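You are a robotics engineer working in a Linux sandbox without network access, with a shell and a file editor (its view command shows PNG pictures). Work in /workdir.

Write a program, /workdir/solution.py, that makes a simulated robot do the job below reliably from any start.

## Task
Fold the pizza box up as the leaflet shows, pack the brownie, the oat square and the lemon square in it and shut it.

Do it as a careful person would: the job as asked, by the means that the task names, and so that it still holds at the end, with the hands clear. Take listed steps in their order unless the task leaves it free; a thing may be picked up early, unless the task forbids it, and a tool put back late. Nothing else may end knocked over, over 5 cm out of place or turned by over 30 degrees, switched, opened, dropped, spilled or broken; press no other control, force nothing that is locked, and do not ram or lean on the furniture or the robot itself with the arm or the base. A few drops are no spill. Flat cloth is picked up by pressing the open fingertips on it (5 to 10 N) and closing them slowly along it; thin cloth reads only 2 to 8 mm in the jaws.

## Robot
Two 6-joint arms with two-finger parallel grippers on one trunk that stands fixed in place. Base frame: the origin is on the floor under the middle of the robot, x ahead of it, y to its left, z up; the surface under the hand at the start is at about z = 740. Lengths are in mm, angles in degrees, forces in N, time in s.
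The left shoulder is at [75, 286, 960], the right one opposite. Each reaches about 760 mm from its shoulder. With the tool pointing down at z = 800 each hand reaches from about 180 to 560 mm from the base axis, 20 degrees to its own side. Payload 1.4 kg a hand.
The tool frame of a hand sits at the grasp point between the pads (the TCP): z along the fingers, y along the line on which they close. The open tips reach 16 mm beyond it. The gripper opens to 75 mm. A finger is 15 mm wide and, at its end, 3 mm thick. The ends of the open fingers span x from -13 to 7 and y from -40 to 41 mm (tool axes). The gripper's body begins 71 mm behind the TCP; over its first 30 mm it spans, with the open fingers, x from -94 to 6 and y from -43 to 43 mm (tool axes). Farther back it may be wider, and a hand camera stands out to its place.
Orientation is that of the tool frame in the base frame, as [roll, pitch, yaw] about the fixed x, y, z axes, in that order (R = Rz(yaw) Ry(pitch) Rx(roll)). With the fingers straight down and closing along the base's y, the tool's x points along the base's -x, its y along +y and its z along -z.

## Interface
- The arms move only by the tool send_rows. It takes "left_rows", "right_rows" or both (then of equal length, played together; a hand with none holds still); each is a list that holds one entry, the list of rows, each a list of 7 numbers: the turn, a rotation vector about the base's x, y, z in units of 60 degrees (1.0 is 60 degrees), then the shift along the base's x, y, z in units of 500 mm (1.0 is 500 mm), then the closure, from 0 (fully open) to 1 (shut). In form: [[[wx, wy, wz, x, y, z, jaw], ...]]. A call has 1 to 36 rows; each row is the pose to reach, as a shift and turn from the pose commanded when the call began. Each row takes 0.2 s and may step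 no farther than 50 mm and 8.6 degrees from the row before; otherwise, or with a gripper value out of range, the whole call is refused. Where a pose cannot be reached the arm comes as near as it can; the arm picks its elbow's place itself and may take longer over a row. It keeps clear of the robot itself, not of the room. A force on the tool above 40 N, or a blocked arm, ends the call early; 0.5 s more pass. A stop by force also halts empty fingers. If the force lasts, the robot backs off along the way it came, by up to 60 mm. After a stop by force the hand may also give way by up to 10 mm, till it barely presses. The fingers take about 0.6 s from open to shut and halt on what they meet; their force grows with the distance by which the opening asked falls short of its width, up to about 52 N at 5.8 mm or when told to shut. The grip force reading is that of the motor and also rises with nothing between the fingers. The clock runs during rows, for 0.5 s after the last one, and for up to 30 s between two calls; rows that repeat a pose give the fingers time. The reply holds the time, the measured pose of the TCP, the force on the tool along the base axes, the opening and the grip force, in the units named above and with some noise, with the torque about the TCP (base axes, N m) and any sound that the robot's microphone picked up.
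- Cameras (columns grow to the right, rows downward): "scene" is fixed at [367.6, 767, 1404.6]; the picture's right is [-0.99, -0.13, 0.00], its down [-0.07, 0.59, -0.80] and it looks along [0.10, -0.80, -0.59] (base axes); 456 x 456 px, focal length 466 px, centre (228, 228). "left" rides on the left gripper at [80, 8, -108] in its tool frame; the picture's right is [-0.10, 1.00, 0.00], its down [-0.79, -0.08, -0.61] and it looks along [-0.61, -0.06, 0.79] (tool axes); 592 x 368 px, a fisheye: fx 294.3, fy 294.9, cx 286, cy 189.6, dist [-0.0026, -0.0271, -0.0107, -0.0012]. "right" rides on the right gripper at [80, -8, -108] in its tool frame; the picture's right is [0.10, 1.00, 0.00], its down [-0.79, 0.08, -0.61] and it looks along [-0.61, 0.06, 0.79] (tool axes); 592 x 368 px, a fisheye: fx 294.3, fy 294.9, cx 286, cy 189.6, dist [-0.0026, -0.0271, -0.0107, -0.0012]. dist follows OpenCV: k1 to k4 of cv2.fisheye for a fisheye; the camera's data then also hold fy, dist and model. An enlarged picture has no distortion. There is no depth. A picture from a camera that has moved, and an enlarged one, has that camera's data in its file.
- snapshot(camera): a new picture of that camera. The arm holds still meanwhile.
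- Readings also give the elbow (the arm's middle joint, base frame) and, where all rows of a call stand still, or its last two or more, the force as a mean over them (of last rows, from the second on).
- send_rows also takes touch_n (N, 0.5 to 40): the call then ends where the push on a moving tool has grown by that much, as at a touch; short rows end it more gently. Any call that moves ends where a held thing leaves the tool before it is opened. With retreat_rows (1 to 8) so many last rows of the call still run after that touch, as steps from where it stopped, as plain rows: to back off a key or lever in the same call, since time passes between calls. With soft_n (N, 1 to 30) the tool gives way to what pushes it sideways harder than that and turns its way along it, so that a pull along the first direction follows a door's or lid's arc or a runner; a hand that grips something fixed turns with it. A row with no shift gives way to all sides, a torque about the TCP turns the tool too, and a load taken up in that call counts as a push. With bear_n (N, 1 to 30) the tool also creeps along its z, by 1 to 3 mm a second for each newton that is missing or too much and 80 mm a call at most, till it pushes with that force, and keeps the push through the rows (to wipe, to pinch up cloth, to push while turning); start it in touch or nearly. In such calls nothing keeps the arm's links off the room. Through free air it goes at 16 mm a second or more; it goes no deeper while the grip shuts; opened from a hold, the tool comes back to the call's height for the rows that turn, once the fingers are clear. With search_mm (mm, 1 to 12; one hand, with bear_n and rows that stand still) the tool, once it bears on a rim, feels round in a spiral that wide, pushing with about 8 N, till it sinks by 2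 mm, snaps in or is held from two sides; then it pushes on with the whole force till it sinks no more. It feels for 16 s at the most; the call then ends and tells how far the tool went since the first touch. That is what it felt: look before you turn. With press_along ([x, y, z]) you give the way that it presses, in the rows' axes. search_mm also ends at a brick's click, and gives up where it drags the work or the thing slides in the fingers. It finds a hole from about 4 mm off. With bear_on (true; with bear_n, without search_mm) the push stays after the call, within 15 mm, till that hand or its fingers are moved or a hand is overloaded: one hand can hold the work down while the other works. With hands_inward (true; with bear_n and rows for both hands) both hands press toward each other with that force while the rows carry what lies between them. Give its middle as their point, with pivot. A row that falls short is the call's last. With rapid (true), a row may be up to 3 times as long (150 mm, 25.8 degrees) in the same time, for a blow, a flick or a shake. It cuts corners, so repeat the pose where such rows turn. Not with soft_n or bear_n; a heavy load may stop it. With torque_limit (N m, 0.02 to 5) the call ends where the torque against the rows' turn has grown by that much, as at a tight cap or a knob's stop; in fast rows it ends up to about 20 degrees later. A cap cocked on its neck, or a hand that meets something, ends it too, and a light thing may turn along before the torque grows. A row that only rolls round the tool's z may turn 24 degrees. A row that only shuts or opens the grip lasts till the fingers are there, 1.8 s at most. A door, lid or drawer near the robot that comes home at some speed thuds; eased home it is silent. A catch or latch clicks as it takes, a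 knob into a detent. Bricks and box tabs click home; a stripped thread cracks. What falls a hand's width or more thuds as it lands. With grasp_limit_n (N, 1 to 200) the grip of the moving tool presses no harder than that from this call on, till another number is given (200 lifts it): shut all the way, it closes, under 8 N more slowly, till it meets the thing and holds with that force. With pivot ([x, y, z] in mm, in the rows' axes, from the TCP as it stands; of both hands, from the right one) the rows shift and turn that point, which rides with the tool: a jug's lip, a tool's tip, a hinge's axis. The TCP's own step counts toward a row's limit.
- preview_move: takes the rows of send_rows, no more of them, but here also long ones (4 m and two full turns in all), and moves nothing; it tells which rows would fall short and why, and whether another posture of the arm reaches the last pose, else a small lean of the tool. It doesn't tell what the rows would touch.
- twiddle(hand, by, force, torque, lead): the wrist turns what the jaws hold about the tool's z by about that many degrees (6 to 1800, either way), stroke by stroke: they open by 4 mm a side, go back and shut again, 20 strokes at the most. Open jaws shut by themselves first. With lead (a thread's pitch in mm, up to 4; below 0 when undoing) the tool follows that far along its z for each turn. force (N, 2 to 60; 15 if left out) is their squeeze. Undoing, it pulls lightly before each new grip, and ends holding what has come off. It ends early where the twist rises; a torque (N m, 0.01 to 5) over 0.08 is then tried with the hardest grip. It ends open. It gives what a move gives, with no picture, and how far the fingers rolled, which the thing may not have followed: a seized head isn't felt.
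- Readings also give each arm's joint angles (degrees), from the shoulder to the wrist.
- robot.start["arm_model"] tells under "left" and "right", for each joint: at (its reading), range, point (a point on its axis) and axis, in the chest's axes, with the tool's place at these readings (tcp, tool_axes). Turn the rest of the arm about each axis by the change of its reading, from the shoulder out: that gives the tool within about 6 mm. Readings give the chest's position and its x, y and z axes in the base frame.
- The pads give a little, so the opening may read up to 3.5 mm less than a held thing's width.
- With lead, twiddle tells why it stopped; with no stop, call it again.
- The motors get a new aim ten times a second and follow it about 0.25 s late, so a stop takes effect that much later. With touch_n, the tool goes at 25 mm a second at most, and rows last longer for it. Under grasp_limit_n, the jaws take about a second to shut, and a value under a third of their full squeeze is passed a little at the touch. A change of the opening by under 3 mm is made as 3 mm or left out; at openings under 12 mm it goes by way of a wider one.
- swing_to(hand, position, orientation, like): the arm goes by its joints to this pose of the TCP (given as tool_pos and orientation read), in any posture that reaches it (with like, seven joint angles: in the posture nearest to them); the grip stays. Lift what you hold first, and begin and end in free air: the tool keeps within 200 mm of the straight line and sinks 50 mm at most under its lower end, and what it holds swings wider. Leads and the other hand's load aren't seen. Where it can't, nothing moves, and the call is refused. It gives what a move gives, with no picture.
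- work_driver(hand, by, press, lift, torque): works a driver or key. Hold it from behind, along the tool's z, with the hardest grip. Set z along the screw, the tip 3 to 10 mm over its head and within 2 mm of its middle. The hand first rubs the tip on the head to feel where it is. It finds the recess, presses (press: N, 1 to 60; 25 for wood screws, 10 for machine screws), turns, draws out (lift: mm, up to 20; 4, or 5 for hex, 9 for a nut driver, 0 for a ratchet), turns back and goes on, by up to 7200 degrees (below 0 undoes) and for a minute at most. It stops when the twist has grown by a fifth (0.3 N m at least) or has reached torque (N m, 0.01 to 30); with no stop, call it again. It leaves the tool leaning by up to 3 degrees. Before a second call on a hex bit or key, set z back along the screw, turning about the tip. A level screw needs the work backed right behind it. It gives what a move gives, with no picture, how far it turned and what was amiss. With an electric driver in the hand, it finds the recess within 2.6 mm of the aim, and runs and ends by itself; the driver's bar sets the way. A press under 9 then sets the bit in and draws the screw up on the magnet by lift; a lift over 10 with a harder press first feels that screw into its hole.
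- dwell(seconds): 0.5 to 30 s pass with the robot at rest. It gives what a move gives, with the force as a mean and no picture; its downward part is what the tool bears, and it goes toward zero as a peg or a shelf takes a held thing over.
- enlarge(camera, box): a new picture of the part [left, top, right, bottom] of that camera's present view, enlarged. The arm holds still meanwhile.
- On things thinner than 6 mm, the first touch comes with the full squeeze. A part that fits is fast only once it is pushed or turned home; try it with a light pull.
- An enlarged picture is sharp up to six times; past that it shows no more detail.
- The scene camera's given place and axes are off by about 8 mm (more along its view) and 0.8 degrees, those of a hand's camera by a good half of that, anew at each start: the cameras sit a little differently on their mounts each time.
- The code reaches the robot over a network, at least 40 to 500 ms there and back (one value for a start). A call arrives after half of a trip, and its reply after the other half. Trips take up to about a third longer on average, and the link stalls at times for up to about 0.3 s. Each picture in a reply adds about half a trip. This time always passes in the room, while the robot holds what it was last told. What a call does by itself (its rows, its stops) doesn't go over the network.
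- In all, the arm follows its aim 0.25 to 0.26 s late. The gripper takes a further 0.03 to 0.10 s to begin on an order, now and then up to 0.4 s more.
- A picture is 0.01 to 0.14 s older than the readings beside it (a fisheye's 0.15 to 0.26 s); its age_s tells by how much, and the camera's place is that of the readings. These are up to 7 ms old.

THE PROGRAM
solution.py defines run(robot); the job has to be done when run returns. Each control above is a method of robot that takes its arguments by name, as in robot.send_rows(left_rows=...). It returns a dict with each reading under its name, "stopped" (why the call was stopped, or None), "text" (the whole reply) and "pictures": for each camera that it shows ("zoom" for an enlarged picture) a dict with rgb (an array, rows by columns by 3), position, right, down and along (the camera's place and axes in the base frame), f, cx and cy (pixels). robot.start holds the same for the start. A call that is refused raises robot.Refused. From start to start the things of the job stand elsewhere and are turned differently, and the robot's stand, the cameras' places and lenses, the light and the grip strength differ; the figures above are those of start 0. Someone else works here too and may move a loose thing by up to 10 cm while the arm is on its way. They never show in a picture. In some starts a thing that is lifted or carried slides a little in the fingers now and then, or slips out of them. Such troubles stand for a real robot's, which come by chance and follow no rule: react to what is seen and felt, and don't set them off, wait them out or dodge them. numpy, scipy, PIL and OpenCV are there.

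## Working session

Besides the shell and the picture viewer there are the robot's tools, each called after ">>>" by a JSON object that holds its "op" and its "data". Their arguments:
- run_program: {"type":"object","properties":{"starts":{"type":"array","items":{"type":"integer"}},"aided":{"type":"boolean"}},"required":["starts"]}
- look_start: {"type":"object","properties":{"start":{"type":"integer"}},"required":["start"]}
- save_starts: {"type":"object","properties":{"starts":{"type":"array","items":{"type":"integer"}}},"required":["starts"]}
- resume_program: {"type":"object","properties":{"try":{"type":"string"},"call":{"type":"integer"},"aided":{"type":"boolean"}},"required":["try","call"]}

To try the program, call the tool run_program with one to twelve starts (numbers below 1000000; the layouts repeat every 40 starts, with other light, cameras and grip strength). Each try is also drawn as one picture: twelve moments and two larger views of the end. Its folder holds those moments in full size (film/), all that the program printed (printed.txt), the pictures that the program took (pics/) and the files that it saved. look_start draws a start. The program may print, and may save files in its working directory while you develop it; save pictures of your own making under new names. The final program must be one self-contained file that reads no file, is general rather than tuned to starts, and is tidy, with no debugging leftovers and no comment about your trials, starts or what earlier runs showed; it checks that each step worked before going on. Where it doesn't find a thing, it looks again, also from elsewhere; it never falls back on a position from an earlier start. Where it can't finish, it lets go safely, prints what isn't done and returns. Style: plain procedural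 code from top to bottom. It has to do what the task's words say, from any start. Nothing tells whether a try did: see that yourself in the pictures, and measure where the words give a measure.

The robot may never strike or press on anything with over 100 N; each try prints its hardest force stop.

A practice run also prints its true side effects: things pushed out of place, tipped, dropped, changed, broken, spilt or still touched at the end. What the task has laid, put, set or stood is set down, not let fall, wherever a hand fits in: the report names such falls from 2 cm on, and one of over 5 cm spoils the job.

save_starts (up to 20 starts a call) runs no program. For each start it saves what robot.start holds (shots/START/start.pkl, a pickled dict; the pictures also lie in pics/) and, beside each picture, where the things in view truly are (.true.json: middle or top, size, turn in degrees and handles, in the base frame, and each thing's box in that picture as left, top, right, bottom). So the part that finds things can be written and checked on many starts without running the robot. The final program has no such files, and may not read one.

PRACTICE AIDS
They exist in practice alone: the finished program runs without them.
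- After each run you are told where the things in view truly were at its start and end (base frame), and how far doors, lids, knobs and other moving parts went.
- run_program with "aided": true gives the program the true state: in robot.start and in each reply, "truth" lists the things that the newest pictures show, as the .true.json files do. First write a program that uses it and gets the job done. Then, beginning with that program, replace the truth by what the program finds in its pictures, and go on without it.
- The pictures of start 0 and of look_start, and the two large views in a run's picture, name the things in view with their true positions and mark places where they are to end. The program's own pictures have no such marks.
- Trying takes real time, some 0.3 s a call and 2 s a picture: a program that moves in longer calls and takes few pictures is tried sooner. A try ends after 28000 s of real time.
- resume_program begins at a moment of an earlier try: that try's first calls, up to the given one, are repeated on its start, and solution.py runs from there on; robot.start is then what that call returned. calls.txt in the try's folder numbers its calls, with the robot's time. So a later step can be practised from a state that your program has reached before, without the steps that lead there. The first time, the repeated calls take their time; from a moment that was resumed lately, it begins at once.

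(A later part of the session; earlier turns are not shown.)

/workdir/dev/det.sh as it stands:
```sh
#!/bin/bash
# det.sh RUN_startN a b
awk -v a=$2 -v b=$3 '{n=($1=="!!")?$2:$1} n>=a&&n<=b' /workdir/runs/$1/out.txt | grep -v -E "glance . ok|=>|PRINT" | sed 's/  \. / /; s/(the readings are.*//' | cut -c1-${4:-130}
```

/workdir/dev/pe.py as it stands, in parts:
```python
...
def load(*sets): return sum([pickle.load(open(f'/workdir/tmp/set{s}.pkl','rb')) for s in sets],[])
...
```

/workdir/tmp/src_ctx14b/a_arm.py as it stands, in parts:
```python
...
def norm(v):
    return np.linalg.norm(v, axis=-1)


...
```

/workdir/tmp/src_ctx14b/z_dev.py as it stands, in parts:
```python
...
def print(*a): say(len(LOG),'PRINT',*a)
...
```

```bash
cd /workdir; cat dev/pe.py; cat tmp/t47.py; cat tmp/t48.py; python3 dev/sum2.py 071 1-1 | cut -c1-420
```

```text
# perception evaluation helpers
import os
os.environ['OMP_NUM_THREADS']=os.environ['OPENBLAS_NUM_THREADS']='1'
exec(open('/workdir/dev/env.py').read());cv2.setNumThreads(1)
def load(*sets): return sum([pickle.load(open(f'/workdir/tmp/set{s}.pkl','rb')) for s in sets],[])
def setup(x):
    S.clear();S.update(x['S']);S['angles']=dict(S['angles']);p=dict(x['pic']);p['rgb']=cv2.imdecode(p['rgb'],1);v=view_of(x['hand'],p);v['rgb']=p['rgb'];return v
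def asked(x): return list(dict.fromkeys(n for o in x['choices'] for n in o[0]))
def tag(x): return x['run'][1:].replace('_start','/')+':%d'%x['call']
def draw(v,states,names,size=400,pad=25):
    eye=camera(v);fr=panel_frames(states[0][1]);P=np.vstack([np.c_[np.array(PANELS[n][3]),np.full(len(PANELS[n][3]),1.5)]@fr[n][0].T+fr[n][1] for n in names])
    U=project(v['lens'],eye,P@states[0][0][1].T+states[0][0][0]);c=(U.min(0)+U.max(0))/2;r=(U.max(0)-U.min(0)).max()/2+pad;k=size/2/r
    M=np.array([[k,0,size/2-k*c[0]],[0,k,size/2-k*c[1]]]);im=cv2.warpAffine(np.clip(v['rgb']*(200/np.percentile(v['rgb'],97)),0,255).astype('u1'),M,(size,size),flags=cv2.INTER_CUBIC)[...,::-1].copy()
    for (place,ang),col in zip(states,((0,255,0),(0,0,255))):
        for u in edges(v,eye,place,ang,names)['U']: cv2.circle(im,tuple(int(t) for t in M@[*u,1]),1,col,-1)
    return im
def montage(ims,cols,f='/workdir/tmp/a.png'):
    ims=ims+[0*ims[0]]*(-len(ims)%cols);cv2.imwrite(f,np.vstack([np.hstack(ims[i:i+cols]) for i in range(0,len(ims),cols)]))
def label(im,t): cv2.putText(im,t,(3,14),0,.45,(255,255,255),1);return im
# evaluate locate: t47.py key part nparts [overrides]
exec(open('dev/pe.py').read())
keys=sys.argv[1].split(',');part,parts=int(sys.argv[2]),int(sys.argv[3]);exec(' '.join(sys.argv[4:]))
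D=[x for x in load(70,61) if x['kind']=='locate' and x['tilt']<3 and any(k in (asked(x)+['none'])[0] for k in keys)][part::parts];t=time.time();R={};bad=[]
for x in D:
    v=setup(x);N=asked(x);ch=x['choices'];k=[k for k in keys if k in (N+['none'])[0]][0]
    if k=='front wall': ch=[FRONT]
    if k=='back wall': ch=LIDS if 'LIDS' in globals() else [LID] if len(N)==2 else ch
    if k=='ear' and 'ear_choices' in globals(): ch=ear_choices(N[0])
    q,place,ang=locate(v,ch);T=x['T'];d=spot_of(place)-x['spot']
    e=[ang[N[0]]-T[N[0]]] if N else [0]
    if k=='front wall': e+=[sum(ang[n]-T[n] for n in N[1:])/3]
    if k=='back wall': e=[sum(ang[n]-T[n] for n in N[:2]),e[0]/2]
    if k=='ear': e+=[ang[N[1]]-T[N[1]]]
    R.setdefault(k,[]).append(e+[norm(d[:2]),100*q])
    if max(map(abs,e))>(6 if not N or T[N[0]]>25 else 10) or q<=.5 or norm(d[:2])>9: bad.append(f'{tag(x)} q{q:.2f} d{norm(d[:2]):.0f} '+' '.join(f'{ang[n]:.0f}/{T[n]:.0f}' for n in N[:3]))
for k,r in R.items(): print(k,len(r),' | '.join(fm(v) for v in np.percentile(r,[0,10,50,90,100],0).T))
print('  '+'; '.join(bad),f'({time.time()-t:.0f}s)')
exec(open('dev/pe.py').read())
D={tag(x):x for x in load(70,61) if x['kind']==sys.argv[1]};ims=[]
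for t in sys.argv[2:]:
    x=D[t];v=setup(x);before=(S['place'],dict(S['angles']));q,place,ang=locate(v,x['choices']) if sys.argv[1]=='locate' else (0,*before)
    T={k:a for k,a in x['T'].items() if k in PANELS};print(t,fm(spot_of(before[0])-x['spot']),x['tilt'],[f'{ab(n)}{before[1][n]:.0f}/{a:.0f}' for n,a in T.items() if abs(a-before[1][n])>5])
    ims.append(label(draw(v,[(placed(*x['spot']),dict(ang,**T)),(place,ang)],list(PANELS),400,10),f'{t} q{q:.2f}'))
montage(ims,3)
[40] |1@46 46r {ls7} 56r {ls38} 74r {ls57} 81r {ls74} 88r {ls86} 96l {rs7} 107l {rs39} 125l {rs58} 132l {rs75} D 146l BAD.65d-2,0,0{rs106/89,rfe-1/-14,rbe-0/-15}
[45] |1@47 47l 59!40N {ls26} 64l {ls40} 74l 77!40N {ls41} 82l 85!40N {ls42} D 97l 101!40N {ls42} 106l {ls56} 113l 116!40N {ls56} 121l {ls75} 128l {ls83} 136l {rs4} 146l {rs40} 164l 167!40N {rs40} 172l {rs56} 179l {rs74} 186l {rs86}
[48] |1@46 46l {ls36} 65l {ls58} 72l {ls75} 79l {ls86} 87l {rs0} 97l {rs0} 107l {rs36} 125l {rs56} 132l {rs73} 139l {rs84} 147l {rs85}
[49] |1@46 46l {ls2} 57l {ls40} 75l 79!40N {ls48} 84l {ls58} 91l {ls74} 98l BAD.69d-4,2,-1{ls111/90,lfe-1/-22,lbe-1/-22} 106l {ls112/90,lfe-1/-22,lbe-0/-22,rs36} 124l {ls112/90,lfe-1/-22,lbe-1/-22,rs57} 131l {ls112/90,lfe-1/-22,lbe-1/-22,rs74} 138l {ls112/90,lfe-1/-22,lbe-1/-22,rs87}
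[53] |1@46 D 54l {ls36} 72l {ls58} 79l {ls76} 86l {ls85} 94l BAD.88d0,2,-1{rs0/9} 104l {rs38} 122l {rs58} D 136l {rs75} 143l {rs86,rbe-3/-9}
[57] |1@46 D 54l {ls0} 64l {ls0} 74l {ls37} 92l {ls58} 99l {ls75} 106l BAD.67d-1,0,-0{ls111/87,lfe-1/-11,lbe-1/-12} 114l {ls111/87,lfe-1/-11,lbe-1/-12,rs7} 124l {ls111/87,lfe-1/-11,lbe-1/-11,rs37} 142l {ls111/87,lfe-1/-11,lbe-1/-11,rs58} 149l {ls111/87,lfe-1/-11,lbe-1/-11,rs77} 156l {ls111/86,lfe-1/-11,lbe-1/-11,rs87,rfe0/-10,rbe0/-11}
[59] |1@46 D 54l {ls37} 72l {ls59} 79l {ls77} 86l BAD.70d-1,-0,-0{ls110/92,lfe-1/-32,lbe0/-33} 94l {ls110/92,lfe-1/-32,lbe0/-33,rs11} 104l {ls110/92,lfe-1/-32,lbe0/-32,rs39} 122l {ls109/92,lfe-3/-32,lbe-0/-32,rs60} 129l {ls109/92,lfe-3/-32,lbe-0/-32,rs76} 136l BAD.71d-2,1,0{ls109/92,lfe-3/-32,lbe-0/-32,rs111/93,rfe1/-34,rbe1/-34}
[66] |1@46 46l {ls32} 65l {ls36} 72l {ls56} 79l {ls75} 86l {ls90,lfe-1/-22,lbe-0/-22} 94l {lfe-3/-22,lbe-1/-22,rs38} 112l {lfe-3/-21,lbe-1/-22,rs53} 119l {lfe-3/-21,lbe-1/-22,rs76} 126l {lfe-3/-21,lbe-1/-22,rs83} 134l {lfe-3/-21,lbe-2/-22,rs86}
[71] |1@46 46l {ls2} 57l {ls38} 75l {ls58} 82l {ls74} 89l {ls86,lfe-1/-10} 97l {rs4} 107l {rs37} 125l {rs58} 132l {rs76} 139l {rs82} 147l {rs84} 155l BAD.15d-71,24,-6{rs85,rfe-2/-7,rbe-1/-8} {rs85}
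[78] |1@47 47l {ls36} 66l {ls56} 73l {ls74} 80l 84!40N {ls74} 89l {ls90,lfe-0/-20,lbe-1/-20} 97l {lfe-0/-20,lbe-1/-20,rs4} 107l {lfe-1/-20,lbe-2/-20,rs40} 125l {lfe-1/-20,lbe-2/-20,rs58} 132l {lfe-1/-20,lbe-2/-20,rs72} 141l {lfe-1/-20,lbe-2/-20,rs90,rfe-0/-21,rbe-1/-21}
```

```bash
cd /workdir; sed -i 's/load(70,61)/load(*os.environ.get("SETS","71").split(","))/' tmp/t47.py tmp/t48.py; timeout 200 python3 tmp/t48.py locate 71/49:106 71/57:114 71/40:154 71/40:559 71/45:694 71/71:163 2>&1 | cut -c1-200; bash dev/det.sh 071_start45 47 121 120 | grep -v -E "^[0-9]+ +l .*w(5[0-9]|4[0-9]|74|75)\.[0-9] \| [0-9,-]+ $" | head -60
```

```text
71/49:106 -1,-0,-0 0 ['lfe-1/-22', 'ls75/90', 'lbe-1/-22']
71/57:114 1,9,-1 0 ['ls75/87', 'lbe-1/-12', 'lfe-1/-11']
71/40:154 -2,-7,1 0 ['rfe-1/-14', 'rs74/89', 'rbe-0/-15']
71/40:559 6,4,-2 0 ['wt84/75', 'iw96/104', 'bw89/30', 'llw56/99', 'l71/7', 'rlw62/70']
71/45:694 4,-4,1 0 ['bw89/30', 'l71/7', 'llw75/100']
Traceback (most recent call last):
  File "/workdir/tmp/t48.py", line 4, in <module>
    x=D[t];v=setup(x);before=(S['place'],dict(S['angles']));q,place,ang=locate(v,x['choices']) if sys.argv[1]=='locate' else (0,*before)
      ~^^^
KeyError: '71/71:163'
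47 survey [91, 90, 86, 83, 89, 85, 84, 87, 86, 85, 90, 88, 86, 84, 84, 87, 85, 87, 87, 91, 89] gauge [-0.6 -0.8 -0.3] ed
47 ===== folding the sides up cpu23
47 planned left score 24 n1 cpu0 t95 355,113,-95
54  l -73,0,3 e-2,0,0 F3,1,-15 w42.8 | 356,117,-96 ls33
55  l -73,0,3 e-2,2,1 F-0,0,-18 w58.1 | 356,116,-95 ls10
58  l -73,0,3 e-3,0,1 F2,1,-14 w41.3 | 356,117,-95 ls58
!! 59 stopped in row 2 (left hand): the force on the tool passed its limit at 40 N 
60  l -97,-2,98 e4,3,-7 F0,-1,3 w75.0 | 356,117,-95 ls26
64 look l q0.89 d1,2,0 ls26/26 | 356,117,-95 
64 planned left score 24 n1 cpu0 t145 357,118,-95
70  l -73,0,3 e3,1,-1 F0,1,-16 w36.0 | 357,120,-95 ls81
71  l -73,0,3 e2,2,-0 F-2,-0,-19 w57.0 | 357,119,-95 ls40
74 look l q0.88 d-1,1,0 ls41/40 | 357,118,-95 
74 planned left score 24 n1 cpu0 t169 355,118,-95
!! 77 stopped in row 19 (left hand): the force on the tool passed its limit at 40 N 
78  l -69,-5,89 e2,4,-3 F1,-0,4 w70.1 | 356,92,-93 ls41
82 look l q0.87 d-0,2,-0 ls43/41 | 356,92,-93 
82 planned left score 24 n1 cpu0 t187 355,93,-93
!! 85 stopped in row 17 (left hand): the force on the tool passed its limit at 40 N 
90 look l q0.88 d0,2,1 ls44/42 | 355,75,-92 
90 drag 354,77,-92 -> 400,113,-92
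93  l 0,70,3 e4,-0,1 F-0,1,-14 w65.9 | 355,75,-92 
94  l -38,114,3 e3,-1,0 F-4,5,-13 w65.9 | 394,106,-91 
95  l -38,114,58 e1,-1,1 F-0,0,1 w65.9 | 394,106,-91 
97 look l q0.88 d1,1,0  | 394,106,-91 
97 planned left score 24 n2 cpu1 t221 395,106,-91
100  l -42,0,3 e-1,2,0 F3,1,-16 w51.2 | 394,107,-91 ls84
!! 101 stopped in row 3 (left hand): the force on the tool passed its limit at 40 N 
102  l -71,-3,92 e5,5,-9 F1,-1,5 w65.0 | 396,82,-89 ls42
106 look l q0.87 d-2,1,0 ls44/42 | 396,82,-89 
106 planned left score 21 n1 cpu0 t240 394,82,-89
109  l -41,-27,3 e-1,-1,0 F3,1,-15 w54.5 | 397,82,-89 ls82
110  l -41,-27,3 e-1,-0,-1 F4,1,-14 w37.8 | 397,81,-89 ls109
111  l -41,-27,47 e-3,-3,-1 F1,0,2 w75.0 | 397,81,-89 ls56
113 look l q0.88 d-0,2,0 ls57/56 | 397,81,-89 
113 planned left score 21 n1 cpu1 t260 396,82,-89
!! 116 stopped in row 13 (left hand): the force on the tool passed its limit at 40 N 
121 look l q0.88 d-0,2,1 ls57/56 | 398,73,-88 
121 planned left score 20 n1 cpu0 t277 397,74,-88
```

```bash
cd /workdir; timeout 200 python3 tmp/t48.py locate 71/49:106 71/57:114 71/40:154 71/40:559 71/45:694 71/78:621 2>&1 | cut -c1-200 | tail -2; python3 - <<'E'
import pickle,numpy as np,glob,re
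for s in (45,49,78,53,71,40):
    L=pickle.load(open(f'runs/071_start{s}/log.pkl','rb'))
    F=np.array([[np.linalg.norm(r[h+'_force']) for h in('left','right')] for n,r,st in L if 'left_force' in r])
    print(s,np.percentile(F.max(1),[10,50,75,90,97,100]).round(0))
    for i,(n,r,st) in enumerate(L):
        if r.get('stopped') and 'force' in r['stopped']:
            print('   ',i+1,r['left_force'],r['right_force'],r['left_joint angles'],r['text'].split('\n')[0][:200] if i<70 else '', L[i-1][1].get('left_force'))
E
```

```text
      ~^^^
KeyError: '71/78:621'
45 [ 2.  6. 15. 19. 22. 33.]
    59 [2.9, -1.5, 0.6] [0.6, 0.7, -0.8] [34.1, 54.7, 0.0, 87.3, 65.2, 129.0, 36.9] time: 136.3 [-2.0, 4.1, 18.9]
    77 [2.0, -0.8, 0.2] [-0.1, 0.5, 0.6] [30.5, 44.9, 0.0, 96.7, 51.1, 112.1, 26.5]  None
    85 [1.8, -0.8, -0.4] [0.9, -0.1, 0.1] [30.5, 43.3, 0.0, 98.0, 48.0, 106.3, 27.4]  None
    101 [0.9, 0.8, 0.7] [0.1, -0.3, -0.5] [30.6, 55.5, 0.0, 78.2, 63.8, 117.4, 32.0]  [-3.6, 8.1, 18.2]
    116 [1.5, 0.2, 0.8] [-0.2, 0.2, 0.4] [28.7, 43.6, 0.0, 96.4, 46.9, 99.9, 29.2]  None
    167 [-0.6, -1.1, -0.6] [0.1, 0.6, -0.5] [33.2, 50.1, 0.0, 83.7, 36.9, 77.7, 34.8]  None
49 [ 2.  4. 15. 18. 19. 21.]
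    79 [2.7, -1.6, 2.9] [-0.6, 0.1, -0.3] [17.7, 56.7, 0.0, 78.2, 62.9, 120.1, 36.1]  [-6.1, 5.5, 17.8]
78 [ 2.  5. 16. 21. 25. 29.]
    84 [0.7, 0.0, 2.2] [-0.2, 0.5, 0.3] [18.7, 57.5, 0.0, 76.3, 68.1, 120.8, 39.7]  [0.1, -0.3, 19.2]
53 [ 2.  8. 17. 24. 25. 30.]
    219 [0.1, 0.0, 0.7] [-0.4, 0.0, -0.2] [-6.0, 14.6, 0.0, 153.8, 10.2, 48.6, -85.3]  None
71 [ 2.  6. 17. 20. 23. 25.]
    260 [0.6, 0.2, 0.3] [0.1, -0.5, 1.3] [-2.4, 43.7, 0.0, 99.9, 30.1, 62.1, -13.6]  [-0.9, -0.1, 23.1]
40 [ 2.  6. 15. 18. 23. 27.]
```

View /workdir/tmp/a.png

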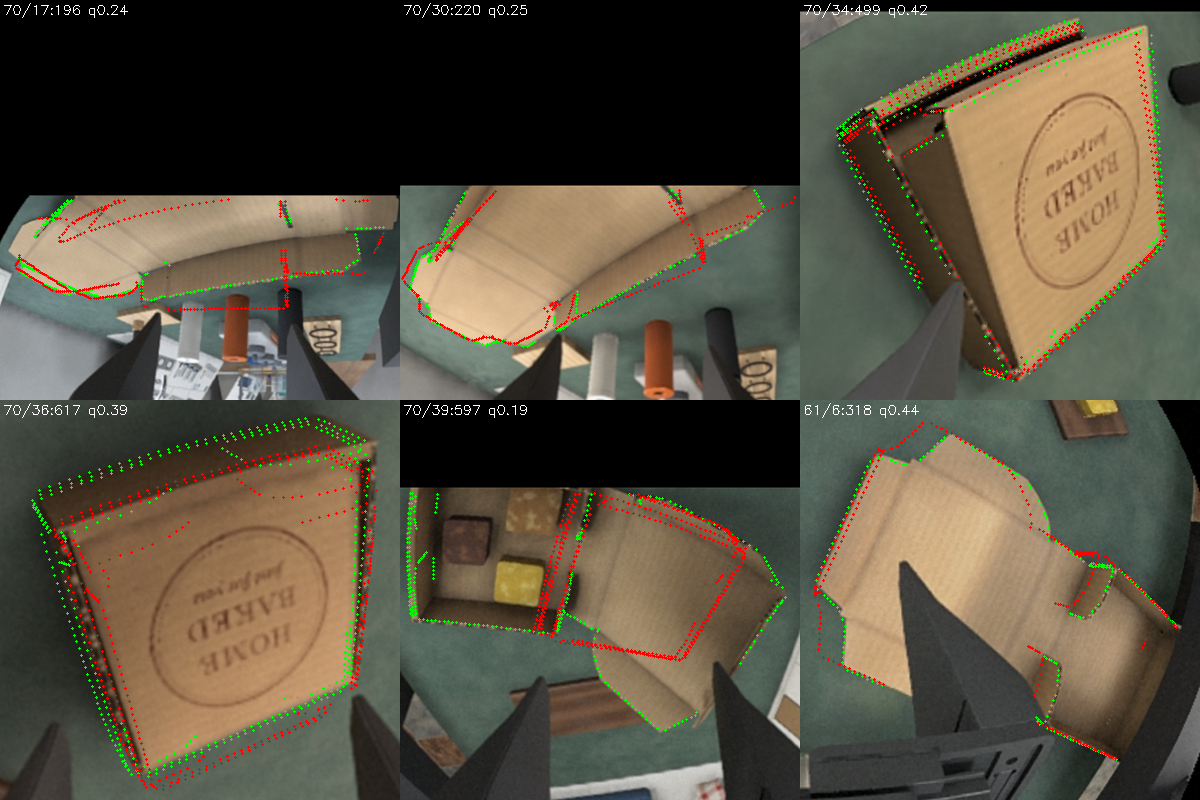

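```bash
cd /workdir; timeout 200 python3 tmp/t48.py locate 71/49:106 71/57:114 71/40:154 71/40:559 71/45:694 71/59:94 2>&1 | cut -c1-200 | tail -2
```

```text
71/45:694 4,-4,1 0 ['bw89/30', 'l71/7', 'llw75/100']
71/59:94 0,-1,-0 0 ['ls77/92', 'lfe-1/-32', 'lbe0/-33']
```

View /workdir/tmp/a.png

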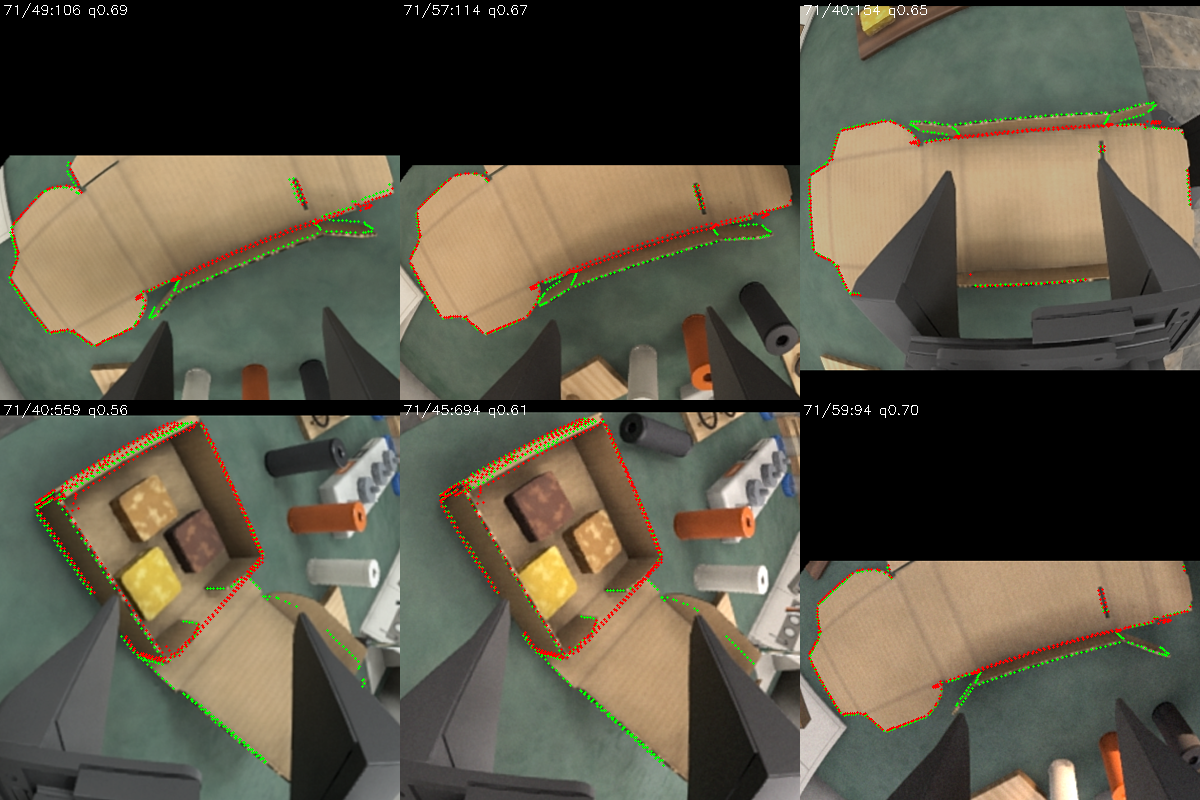

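```bash
cd /workdir; bash dev/det.sh 071_start40 460 500 170; bash dev/det.sh 071_start78 558 612 170; python3 - <<'E'
import pickle,numpy as np
for s in (45,78,40):
    L=pickle.load(open(f'runs/071_start{s}/log.pkl','rb'));P={}
    for i,(n,r,st) in enumerate(L):
        for t in r.get('truth',[]):
            if 'cartridge' in t['name'] and 'centre' in t:
                c=np.array(t['centre']);k=t['name']
                if k in P and np.linalg.norm(c-P[k][0])>5: print(s,k,P[k][1],'->',i+1,P[k][0].round(),c.round(),t.get('tilt'))
                P[k]=(c,i+1)
E
```

```text
467 cakes 4 620,-194,771,24 534,-221,771,12 450,-247,771,24 | true 450,-248,771,21 536,-222,771,11 622,-196,771,20
469 look r q0.76 d1,1,0 wt84/75 iw96/104 bw33/35 l13/8 | 392,126,-91 
469 planned right score 28 n1 cpu1 t1315 395,126,-91
471 cakes 1 536,-220,771,12 | true 450,-248,771,21 536,-222,771,11 622,-196,771,20
472  r 343,147,16 e3,-1,0 F-0,1,-3 w70.7 | 392,126,-91 
473  r 343,147,16 e2,-0,-0 F-0,1,-4 w42.3 | 392,126,-91 
474  r -0,-26,73 e2,-1,-3 F0,0,-0 w37.4 | 392,126,-91 
476  r -0,-26,6 e-1,-0,12 F-3,1,-7 w34.6 | 392,126,-91 
477  r -0,-26,76 e-2,-2,-1 F1,-0,3 w54.9 | 392,126,-91 
481 cakes 2 370,128,762,0 | true 450,-248,771,21 368,129,762,89 622,-196,771,20
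489 cakes 4 620,-193,771,24 450,-247,771,24 366,109,759,12 | true 450,-248,771,21 368,129,762,89 622,-196,771,20
491 look r q0.79 d0,0,0 wt84/75 iw96/104 bw36/35 l7/8 | 392,126,-91 
491 planned right score 19 n1 cpu0 t1369 393,125,-90
493 cakes 1 450,-247,771,24 | true 450,-248,771,21 368,129,762,89 622,-196,771,20
494  r 371,60,16 e0,-1,1 F-1,2,-4 w68.9 | 392,126,-91 
495  r 371,60,16 e1,1,1 F-1,1,-3 w42.0 | 392,126,-91 
496  r -36,32,73 e1,-3,-3 F0,-0,0 w42.0 | 392,126,-91 
498  r -36,32,6 e1,-3,1 F-0,0,-1 w42.0 | 392,126,-91 
499  r -36,32,73 e-2,-2,-1 F2,-0,3 w54.9 | 392,127,-91 
499 planned right score 25 n1 cpu0 t1391 393,125,-90
558  l 0,-26,73 e0,0,0 F-1,-0,4 w55.0 | 378,157,-91 
558 planned right score 25 n1 cpu0 t1560 378,159,-92
561 cakes 1 532,-116,771,6 | true 557,-205,771,18 535,-118,771,8 350,162,762,88
562  r 269,163,16 e-1,0,1 F-0,2,-3 w71.5 | 378,157,-91 
563  r 269,163,16 e-1,1,2 F-1,2,-3 w41.7 | 378,157,-91 
564  r -36,32,73 e2,1,-2 F-0,-0,-1 w41.7 | 378,157,-91 
566  r -36,32,6 e2,-0,2 F-3,1,-4 w41.7 | 378,157,-91 
567  r -36,32,73 e-2,-2,-2 F2,-1,3 w54.8 | 380,159,-91 
567 planned right score 26 n1 cpu1 t1584 378,159,-92
569 cakes 1 556,-202,771,18 | true 557,-205,771,18 411,193,762,86 350,162,762,88
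570  r 355,191,16 e0,-0,1 F-0,2,-4 w68.7 | 380,159,-91 
571  r 355,191,16 e0,1,0 F-0,2,-4 w42.6 | 380,159,-91 
!! 572 stopped in row 11 (right hand): the held thing left the tool; the commanded pose is now the measured one
573  r 36,32,73 e0,0,1 F-0,-0,-1 w0.0 | 380,159,-91 
575  r 36,32,143 e3,1,-3 F1,-0,2 w0.0 | 380,159,-91 
580 cakes 2 352,163,762,0 412,193,762,0 | true 478,-84,771,52 411,193,762,86 350,162,762,88
588 cakes 4 476,-81,771,54 | true 478,-84,771,52 411,193,762,86 350,162,762,88
590 look r q0.80 d0,3,-1 bw38/34 l4/8 | 380,159,-91 
590 planned right score 27 n1 cpu1 t1634 381,161,-92
592 cakes 1 476,-81,771,54 | true 478,-84,771,52 411,193,762,86 350,162,762,88
593  r 238,105,16 e1,-1,1 F-1,1,-3 w69.0 | 380,159,-91 
594  r 238,105,16 e-0,-0,1 F-1,1,-3 w39.6 | 380,159,-91 
595  r 36,32,73 e2,-1,-2 F-0,-0,-0 w39.6 | 380,159,-91 
597  r 36,32,6 e2,-1,1 F-2,1,-4 w39.6 | 380,159,-91 
598  r 36,32,73 e-2,-1,-1 F1,-0,3 w54.6 | 382,159,-91 bw33
603 cakes 2 353,162,762,0 412,192,762,84 409,122,762,84 | true 410,121,762,87 412,193,762,86 352,162,762,88
605 look l q0.81 d0,2,-0 bw35/33 l7/8 | 382,159,-91 
605 ===== shutting the lid cpu242
605 planned both score 30 n1 cpu0 t1669 383,160,-92
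608 glance l moved before 0,2,-0 after 0,2,-0
610 look BAD l q0.50 d-0,1,0 bw31/33 l7/8 lf104/103 llw56/67 rlw59/73 | 382,159,-91 
610 planned both score 26 n1 cpu1 t1682 382,159,-91
45 carbon cartridge 207 -> 211 [389. 345. 790.] [347. 347. 759.] 90
78 mineral cartridge 170 -> 173 [424. 445. 790.] [395. 442. 759.] 90
```

```bash
cd /workdir; bash dev/det.sh 071_start45 194 226 150; bash dev/det.sh 071_start78 160 182 150; bash dev/det.sh 071_start78 610 660 130 | head -40; grep -i -h -E "brok|dent|drop|fell|fall" runs/071_start{40,78}/*.txt | grep -v "^[0-9]" | cut -c1-300 | head
```

```text
194 look l q0.86 d2,-0,0 rs87/86 | 404,107,-90 
194 ===== folding the ears in cpu41
194 drag 405,106,-90 -> 415,106,-99
197  l -80,0,28 e0,-2,-1 F1,-0,-4 w2.0 | 404,107,-90 ls81
198  l -79,23,28 e0,-4,-3 F0,-0,-2 w2.0 | 415,106,-99 
199  l -87,24,83 e-0,3,1 F-0,0,1 w30.0 | 415,106,-99 
201 look l q0.85 d-1,1,-0  | 415,106,-99 
201 planned left score 23 n4 cpu3 t492 414,106,-99
205  r -0,68,3 e1,-2,-1 F-1,0,-12 w0.0 | 415,106,-99 
208  l -34,-78,32 e-3,8,2 F-0,1,2 w0.0 | 415,106,-99 lfe113
209  l -62,-119,67 e-1,3,1 F-1,-0,3 w0.0 | 415,106,-99 lfe56
210  l -60,-77,23 e-2,4,1 F0,-0,-1 w34.2 | 415,106,-99 lfe133 ls86
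211  l -70,-59,23 e-3,-6,-0 F0,1,-1 w13.4 | 415,106,-99 lfe164 ls84
212  l -79,-59,68 e-3,2,0 F0,0,3 w68.5 | 415,106,-99 lfe85
214  r 0,69,73 e-3,-2,-1 F1,-0,1 w0.0 | 415,106,-99 
216 look r q0.79 d1,2,0 ls84/83 lfe85/85 | 415,106,-99 
216 drag 415,107,-99 -> 430,107,-99
220  l -80,0,28 e1,3,2 F1,-0,-7 w2.1 | 415,107,-99 
221  l -82,15,28 e2,-3,0 F-0,0,-1 w2.1 | 427,106,-100 
222  l -88,15,83 e2,-1,-1 F-1,0,5 w30.1 | 427,106,-100 
224 look l q0.87 d-1,0,1  | 427,106,-100 
224 planned right score 11 n17 cpu14 t560 426,106,-100
160  l -112,46,28 e-0,-3,-1 F-1,0,-3 w2.1 | 385,237,-111 
161  l -113,46,83 e-1,1,1 F-0,0,2 w30.1 | 385,237,-111 
163 look l q0.75 d-0,0,0 lfe-1/-20 lbe-1/-20 rfe-0/-20 rbe-2/-21 | 385,237,-111 
163 planned left score -99 n180 cpu17 t414 385,236,-111
168  r 20,68,3 e-3,-2,6 F-3,0,-11 w0.0 | 385,237,-111 
171  l -31,-83,27 e-11,-29,-5 F4,6,8 w0.0 | 387,236,-111 t4 bw4 fw-11 iw2 lfe40 ls105 wt2
172  l -59,-119,65 e-3,-1,3 F0,1,0 w0.0 | 386,234,-110 bw0 fw0 lfe14 ls90
173  l -61,-77,24 e-0,1,0 F-0,0,0 w34.5 | 387,235,-110 lfe133
174  l -71,-59,23 e0,-10,-0 F0,1,0 w13.7 | 387,235,-110 lfe162 ls86
175  l -80,-59,68 e1,0,-1 F0,0,4 w67.8 | 387,235,-110 lfe85
177  r 18,68,73 e-1,0,-0 F1,-0,1 w0.0 | 387,236,-110 
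179 look r q0.71 d1,3,0 ls86/86 lfe82/85 lbe-1/-20 rfe-0/-20 rbe-2/-21 | 387,236,-110 
179 planned left score 20 n1 cpu0 t462 388,238,-110
182  r 20,68,3 e-3,-1,5 F-3,0,-12 w0.0 | 387,236,-110 
610 look BAD l q0.50 d-0,1,0 bw31/33 l7/8 lf104/103 llw56/67 rlw59/73 | 382,159,-91 
610 planned both score 26 n1 cpu1 t1682 382,159,-91
616  l -103,204,106 e3,-3,-3 F0,1,-1 w34.9 r 102,203,107 e2,-2,-2 F0,0,-0 w35.5 | 382,159,-91 
617  l -89,204,106 e0,-1,-3 F1,2,-2 w34.9 r 88,203,107 e1,0,0 F1,-1,1 w35.5 | 382,159,-91 
618  l -83,202,109 e7,-1,-2 F0,-1,1 w34.9 r 83,202,109 e-6,-4,-0 F-0,0,-0 w35.5 | 382,159,-91 
619  l -79,201,110 e5,-2,-2 F2,-0,-0 w35.2 r 79,201,110 e-5,-3,0 F-2,0,-0 w35.7 | 382,159,-91 llw72
620  l -77,200,111 e5,-4,-3 F1,-2,2 w35.1 r 77,200,111 e-1,-2,-3 F0,-2,3 w35.5 | 382,158,-91 
621  l -74,200,111 e3,-3,-1 F1,-1,1 w35.2 r 74,200,111 e0,-1,-0 F-2,-0,1 w35.5 | 384,158,-91 bw36
622  l -72,200,111 e0,-2,-1 F2,-1,2 w35.2 r 72,200,111 e2,-1,-2 F-3,0,1 w35.5 | 384,158,-91 
623  l -72,200,111 e0,-0,0 F3,-0,1 w35.2 r 72,200,111 e2,-0,-2 F-3,0,1 w35.7 | 385,158,-91 
624  l -72,184,125 e0,-1,-2 F3,-0,2 w35.1 r 72,184,125 e1,0,-3 F-5,1,0 w35.7 | 379,157,-91 bw41
625  l -72,161,141 e-1,-1,-1 F3,-1,2 w35.2 r 72,161,141 e-0,1,-1 F-5,1,-0 w35.5 | 379,158,-90 bw50 lbe87
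626  l -72,135,151 e-1,1,1 F3,-1,1 w35.2 r 72,135,151 e-0,2,-1 F-6,1,-1 w35.7 | 378,158,-91 bw57 l14
627  l -72,110,155 e1,-1,0 F3,-2,0 w35.2 r 72,110,155 e-1,-0,-4 F-3,-1,-1 w35.5 | 371,158,-92 bw61 l20 rbe88
628  l -72,82,156 e1,-1,-0 F2,-3,-1 w35.2 r 72,82,156 e-1,-0,-1 F-3,-0,-1 w35.7 | 370,158,-92 bw70 l22
629  l -72,54,153 e10,-11,-8 F2,-0,-1 w52.6 r 72,54,153 e-4,-10,-11 F-3,1,-2 w52.9 | 323,155,-93 bw74 lbe88 llw68 l16
630  l -72,28,144 e13,-13,-7 F-0,-1,-1 w65.8 r 72,28,144 e-3,-11,-9 F-2,-0,-0 w66.0 | 288,155,-94 bw71
631  l -72,1,131 e10,-11,-3 F-0,-1,0 w65.8 r 72,1,131 e-4,-10,-5 F0,-1,0 w66.0 | 240,160,-94 bw62 l13
632  l -72,-13,114 e10,-11,-2 F2,-0,-2 w65.8 r 72,-13,114 e-3,-7,-2 F0,-1,0 w66.0 | 202,160,-94 bw50 lbe87
633  l -72,-24,94 e11,-13,-2 F1,-0,-1 w61.9 r 72,-24,94 e-4,-10,-3 F1,-1,1 w60.1 | 171,163,-95 t1 bw42 l6 lf109
634  l -72,-31,72 e10,-12,-1 F-1,-0,-0 w39.9 r 72,-31,72 e-2,-8,-5 F2,-1,1 w39.1 | 153,176,-100 t3 bw27 lbe85 l2 lf119 rbe86
635  l -72,-31,72 e9,-12,-2 F-0,-0,-0 w36.9 r 72,-31,72 e-2,-8,-5 F2,-1,1 w33.1 | 153,176,-99 t2 l5 lf104 rlw70
636  l -126,-45,115 e-0,2,-1 F-2,-1,2 w36.9 r 131,-42,107 e-1,0,1 F2,-1,1 w33.1 | 153,176,-99 
639 look BAD l q0.36 d201,-74,-16 bw91/29 l93/6 lf104/104 llw84/67 rlw89/69 | 153,176,-99 
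641 look BAD l q0.27 d227,-45,-0 bw95/29 l92/6 lf104/104 llw89/67 rlw89/69 | 153,176,-99 
644 look BAD r q0.23 d232,21,18 bw92/29 l94/6 lf104/104 llw89/67 rlw86/69 | 153,176,-99 
646 look BAD r q0.23 d84,0,13 bw83/29 l84/6 lf104/104 llw89/67 rlw89/69 | 153,176,-99 
649 look BAD l q0.32 d210,-87,-0 bw93/29 l86/6 lf104/104 llw89/67 rlw89/69 | 153,176,-99 
651 look BAD l q0.29 d254,-10,2 bw95/29 l92/6 lf104/104 llw89/67 rlw89/69 | 153,176,-99 
654 look BAD r q0.29 d142,-3,12 bw78/29 l8/6 lf20/104 llw56/67 rlw57/69 | 153,176,-99 
656 look BAD r q0.37 d187,20,24 bw91/29 l30/6 lf20/104 llw57/67 rlw56/69 | 153,176,-99 
656 end t1834 cpu314 153,176,-99 
```

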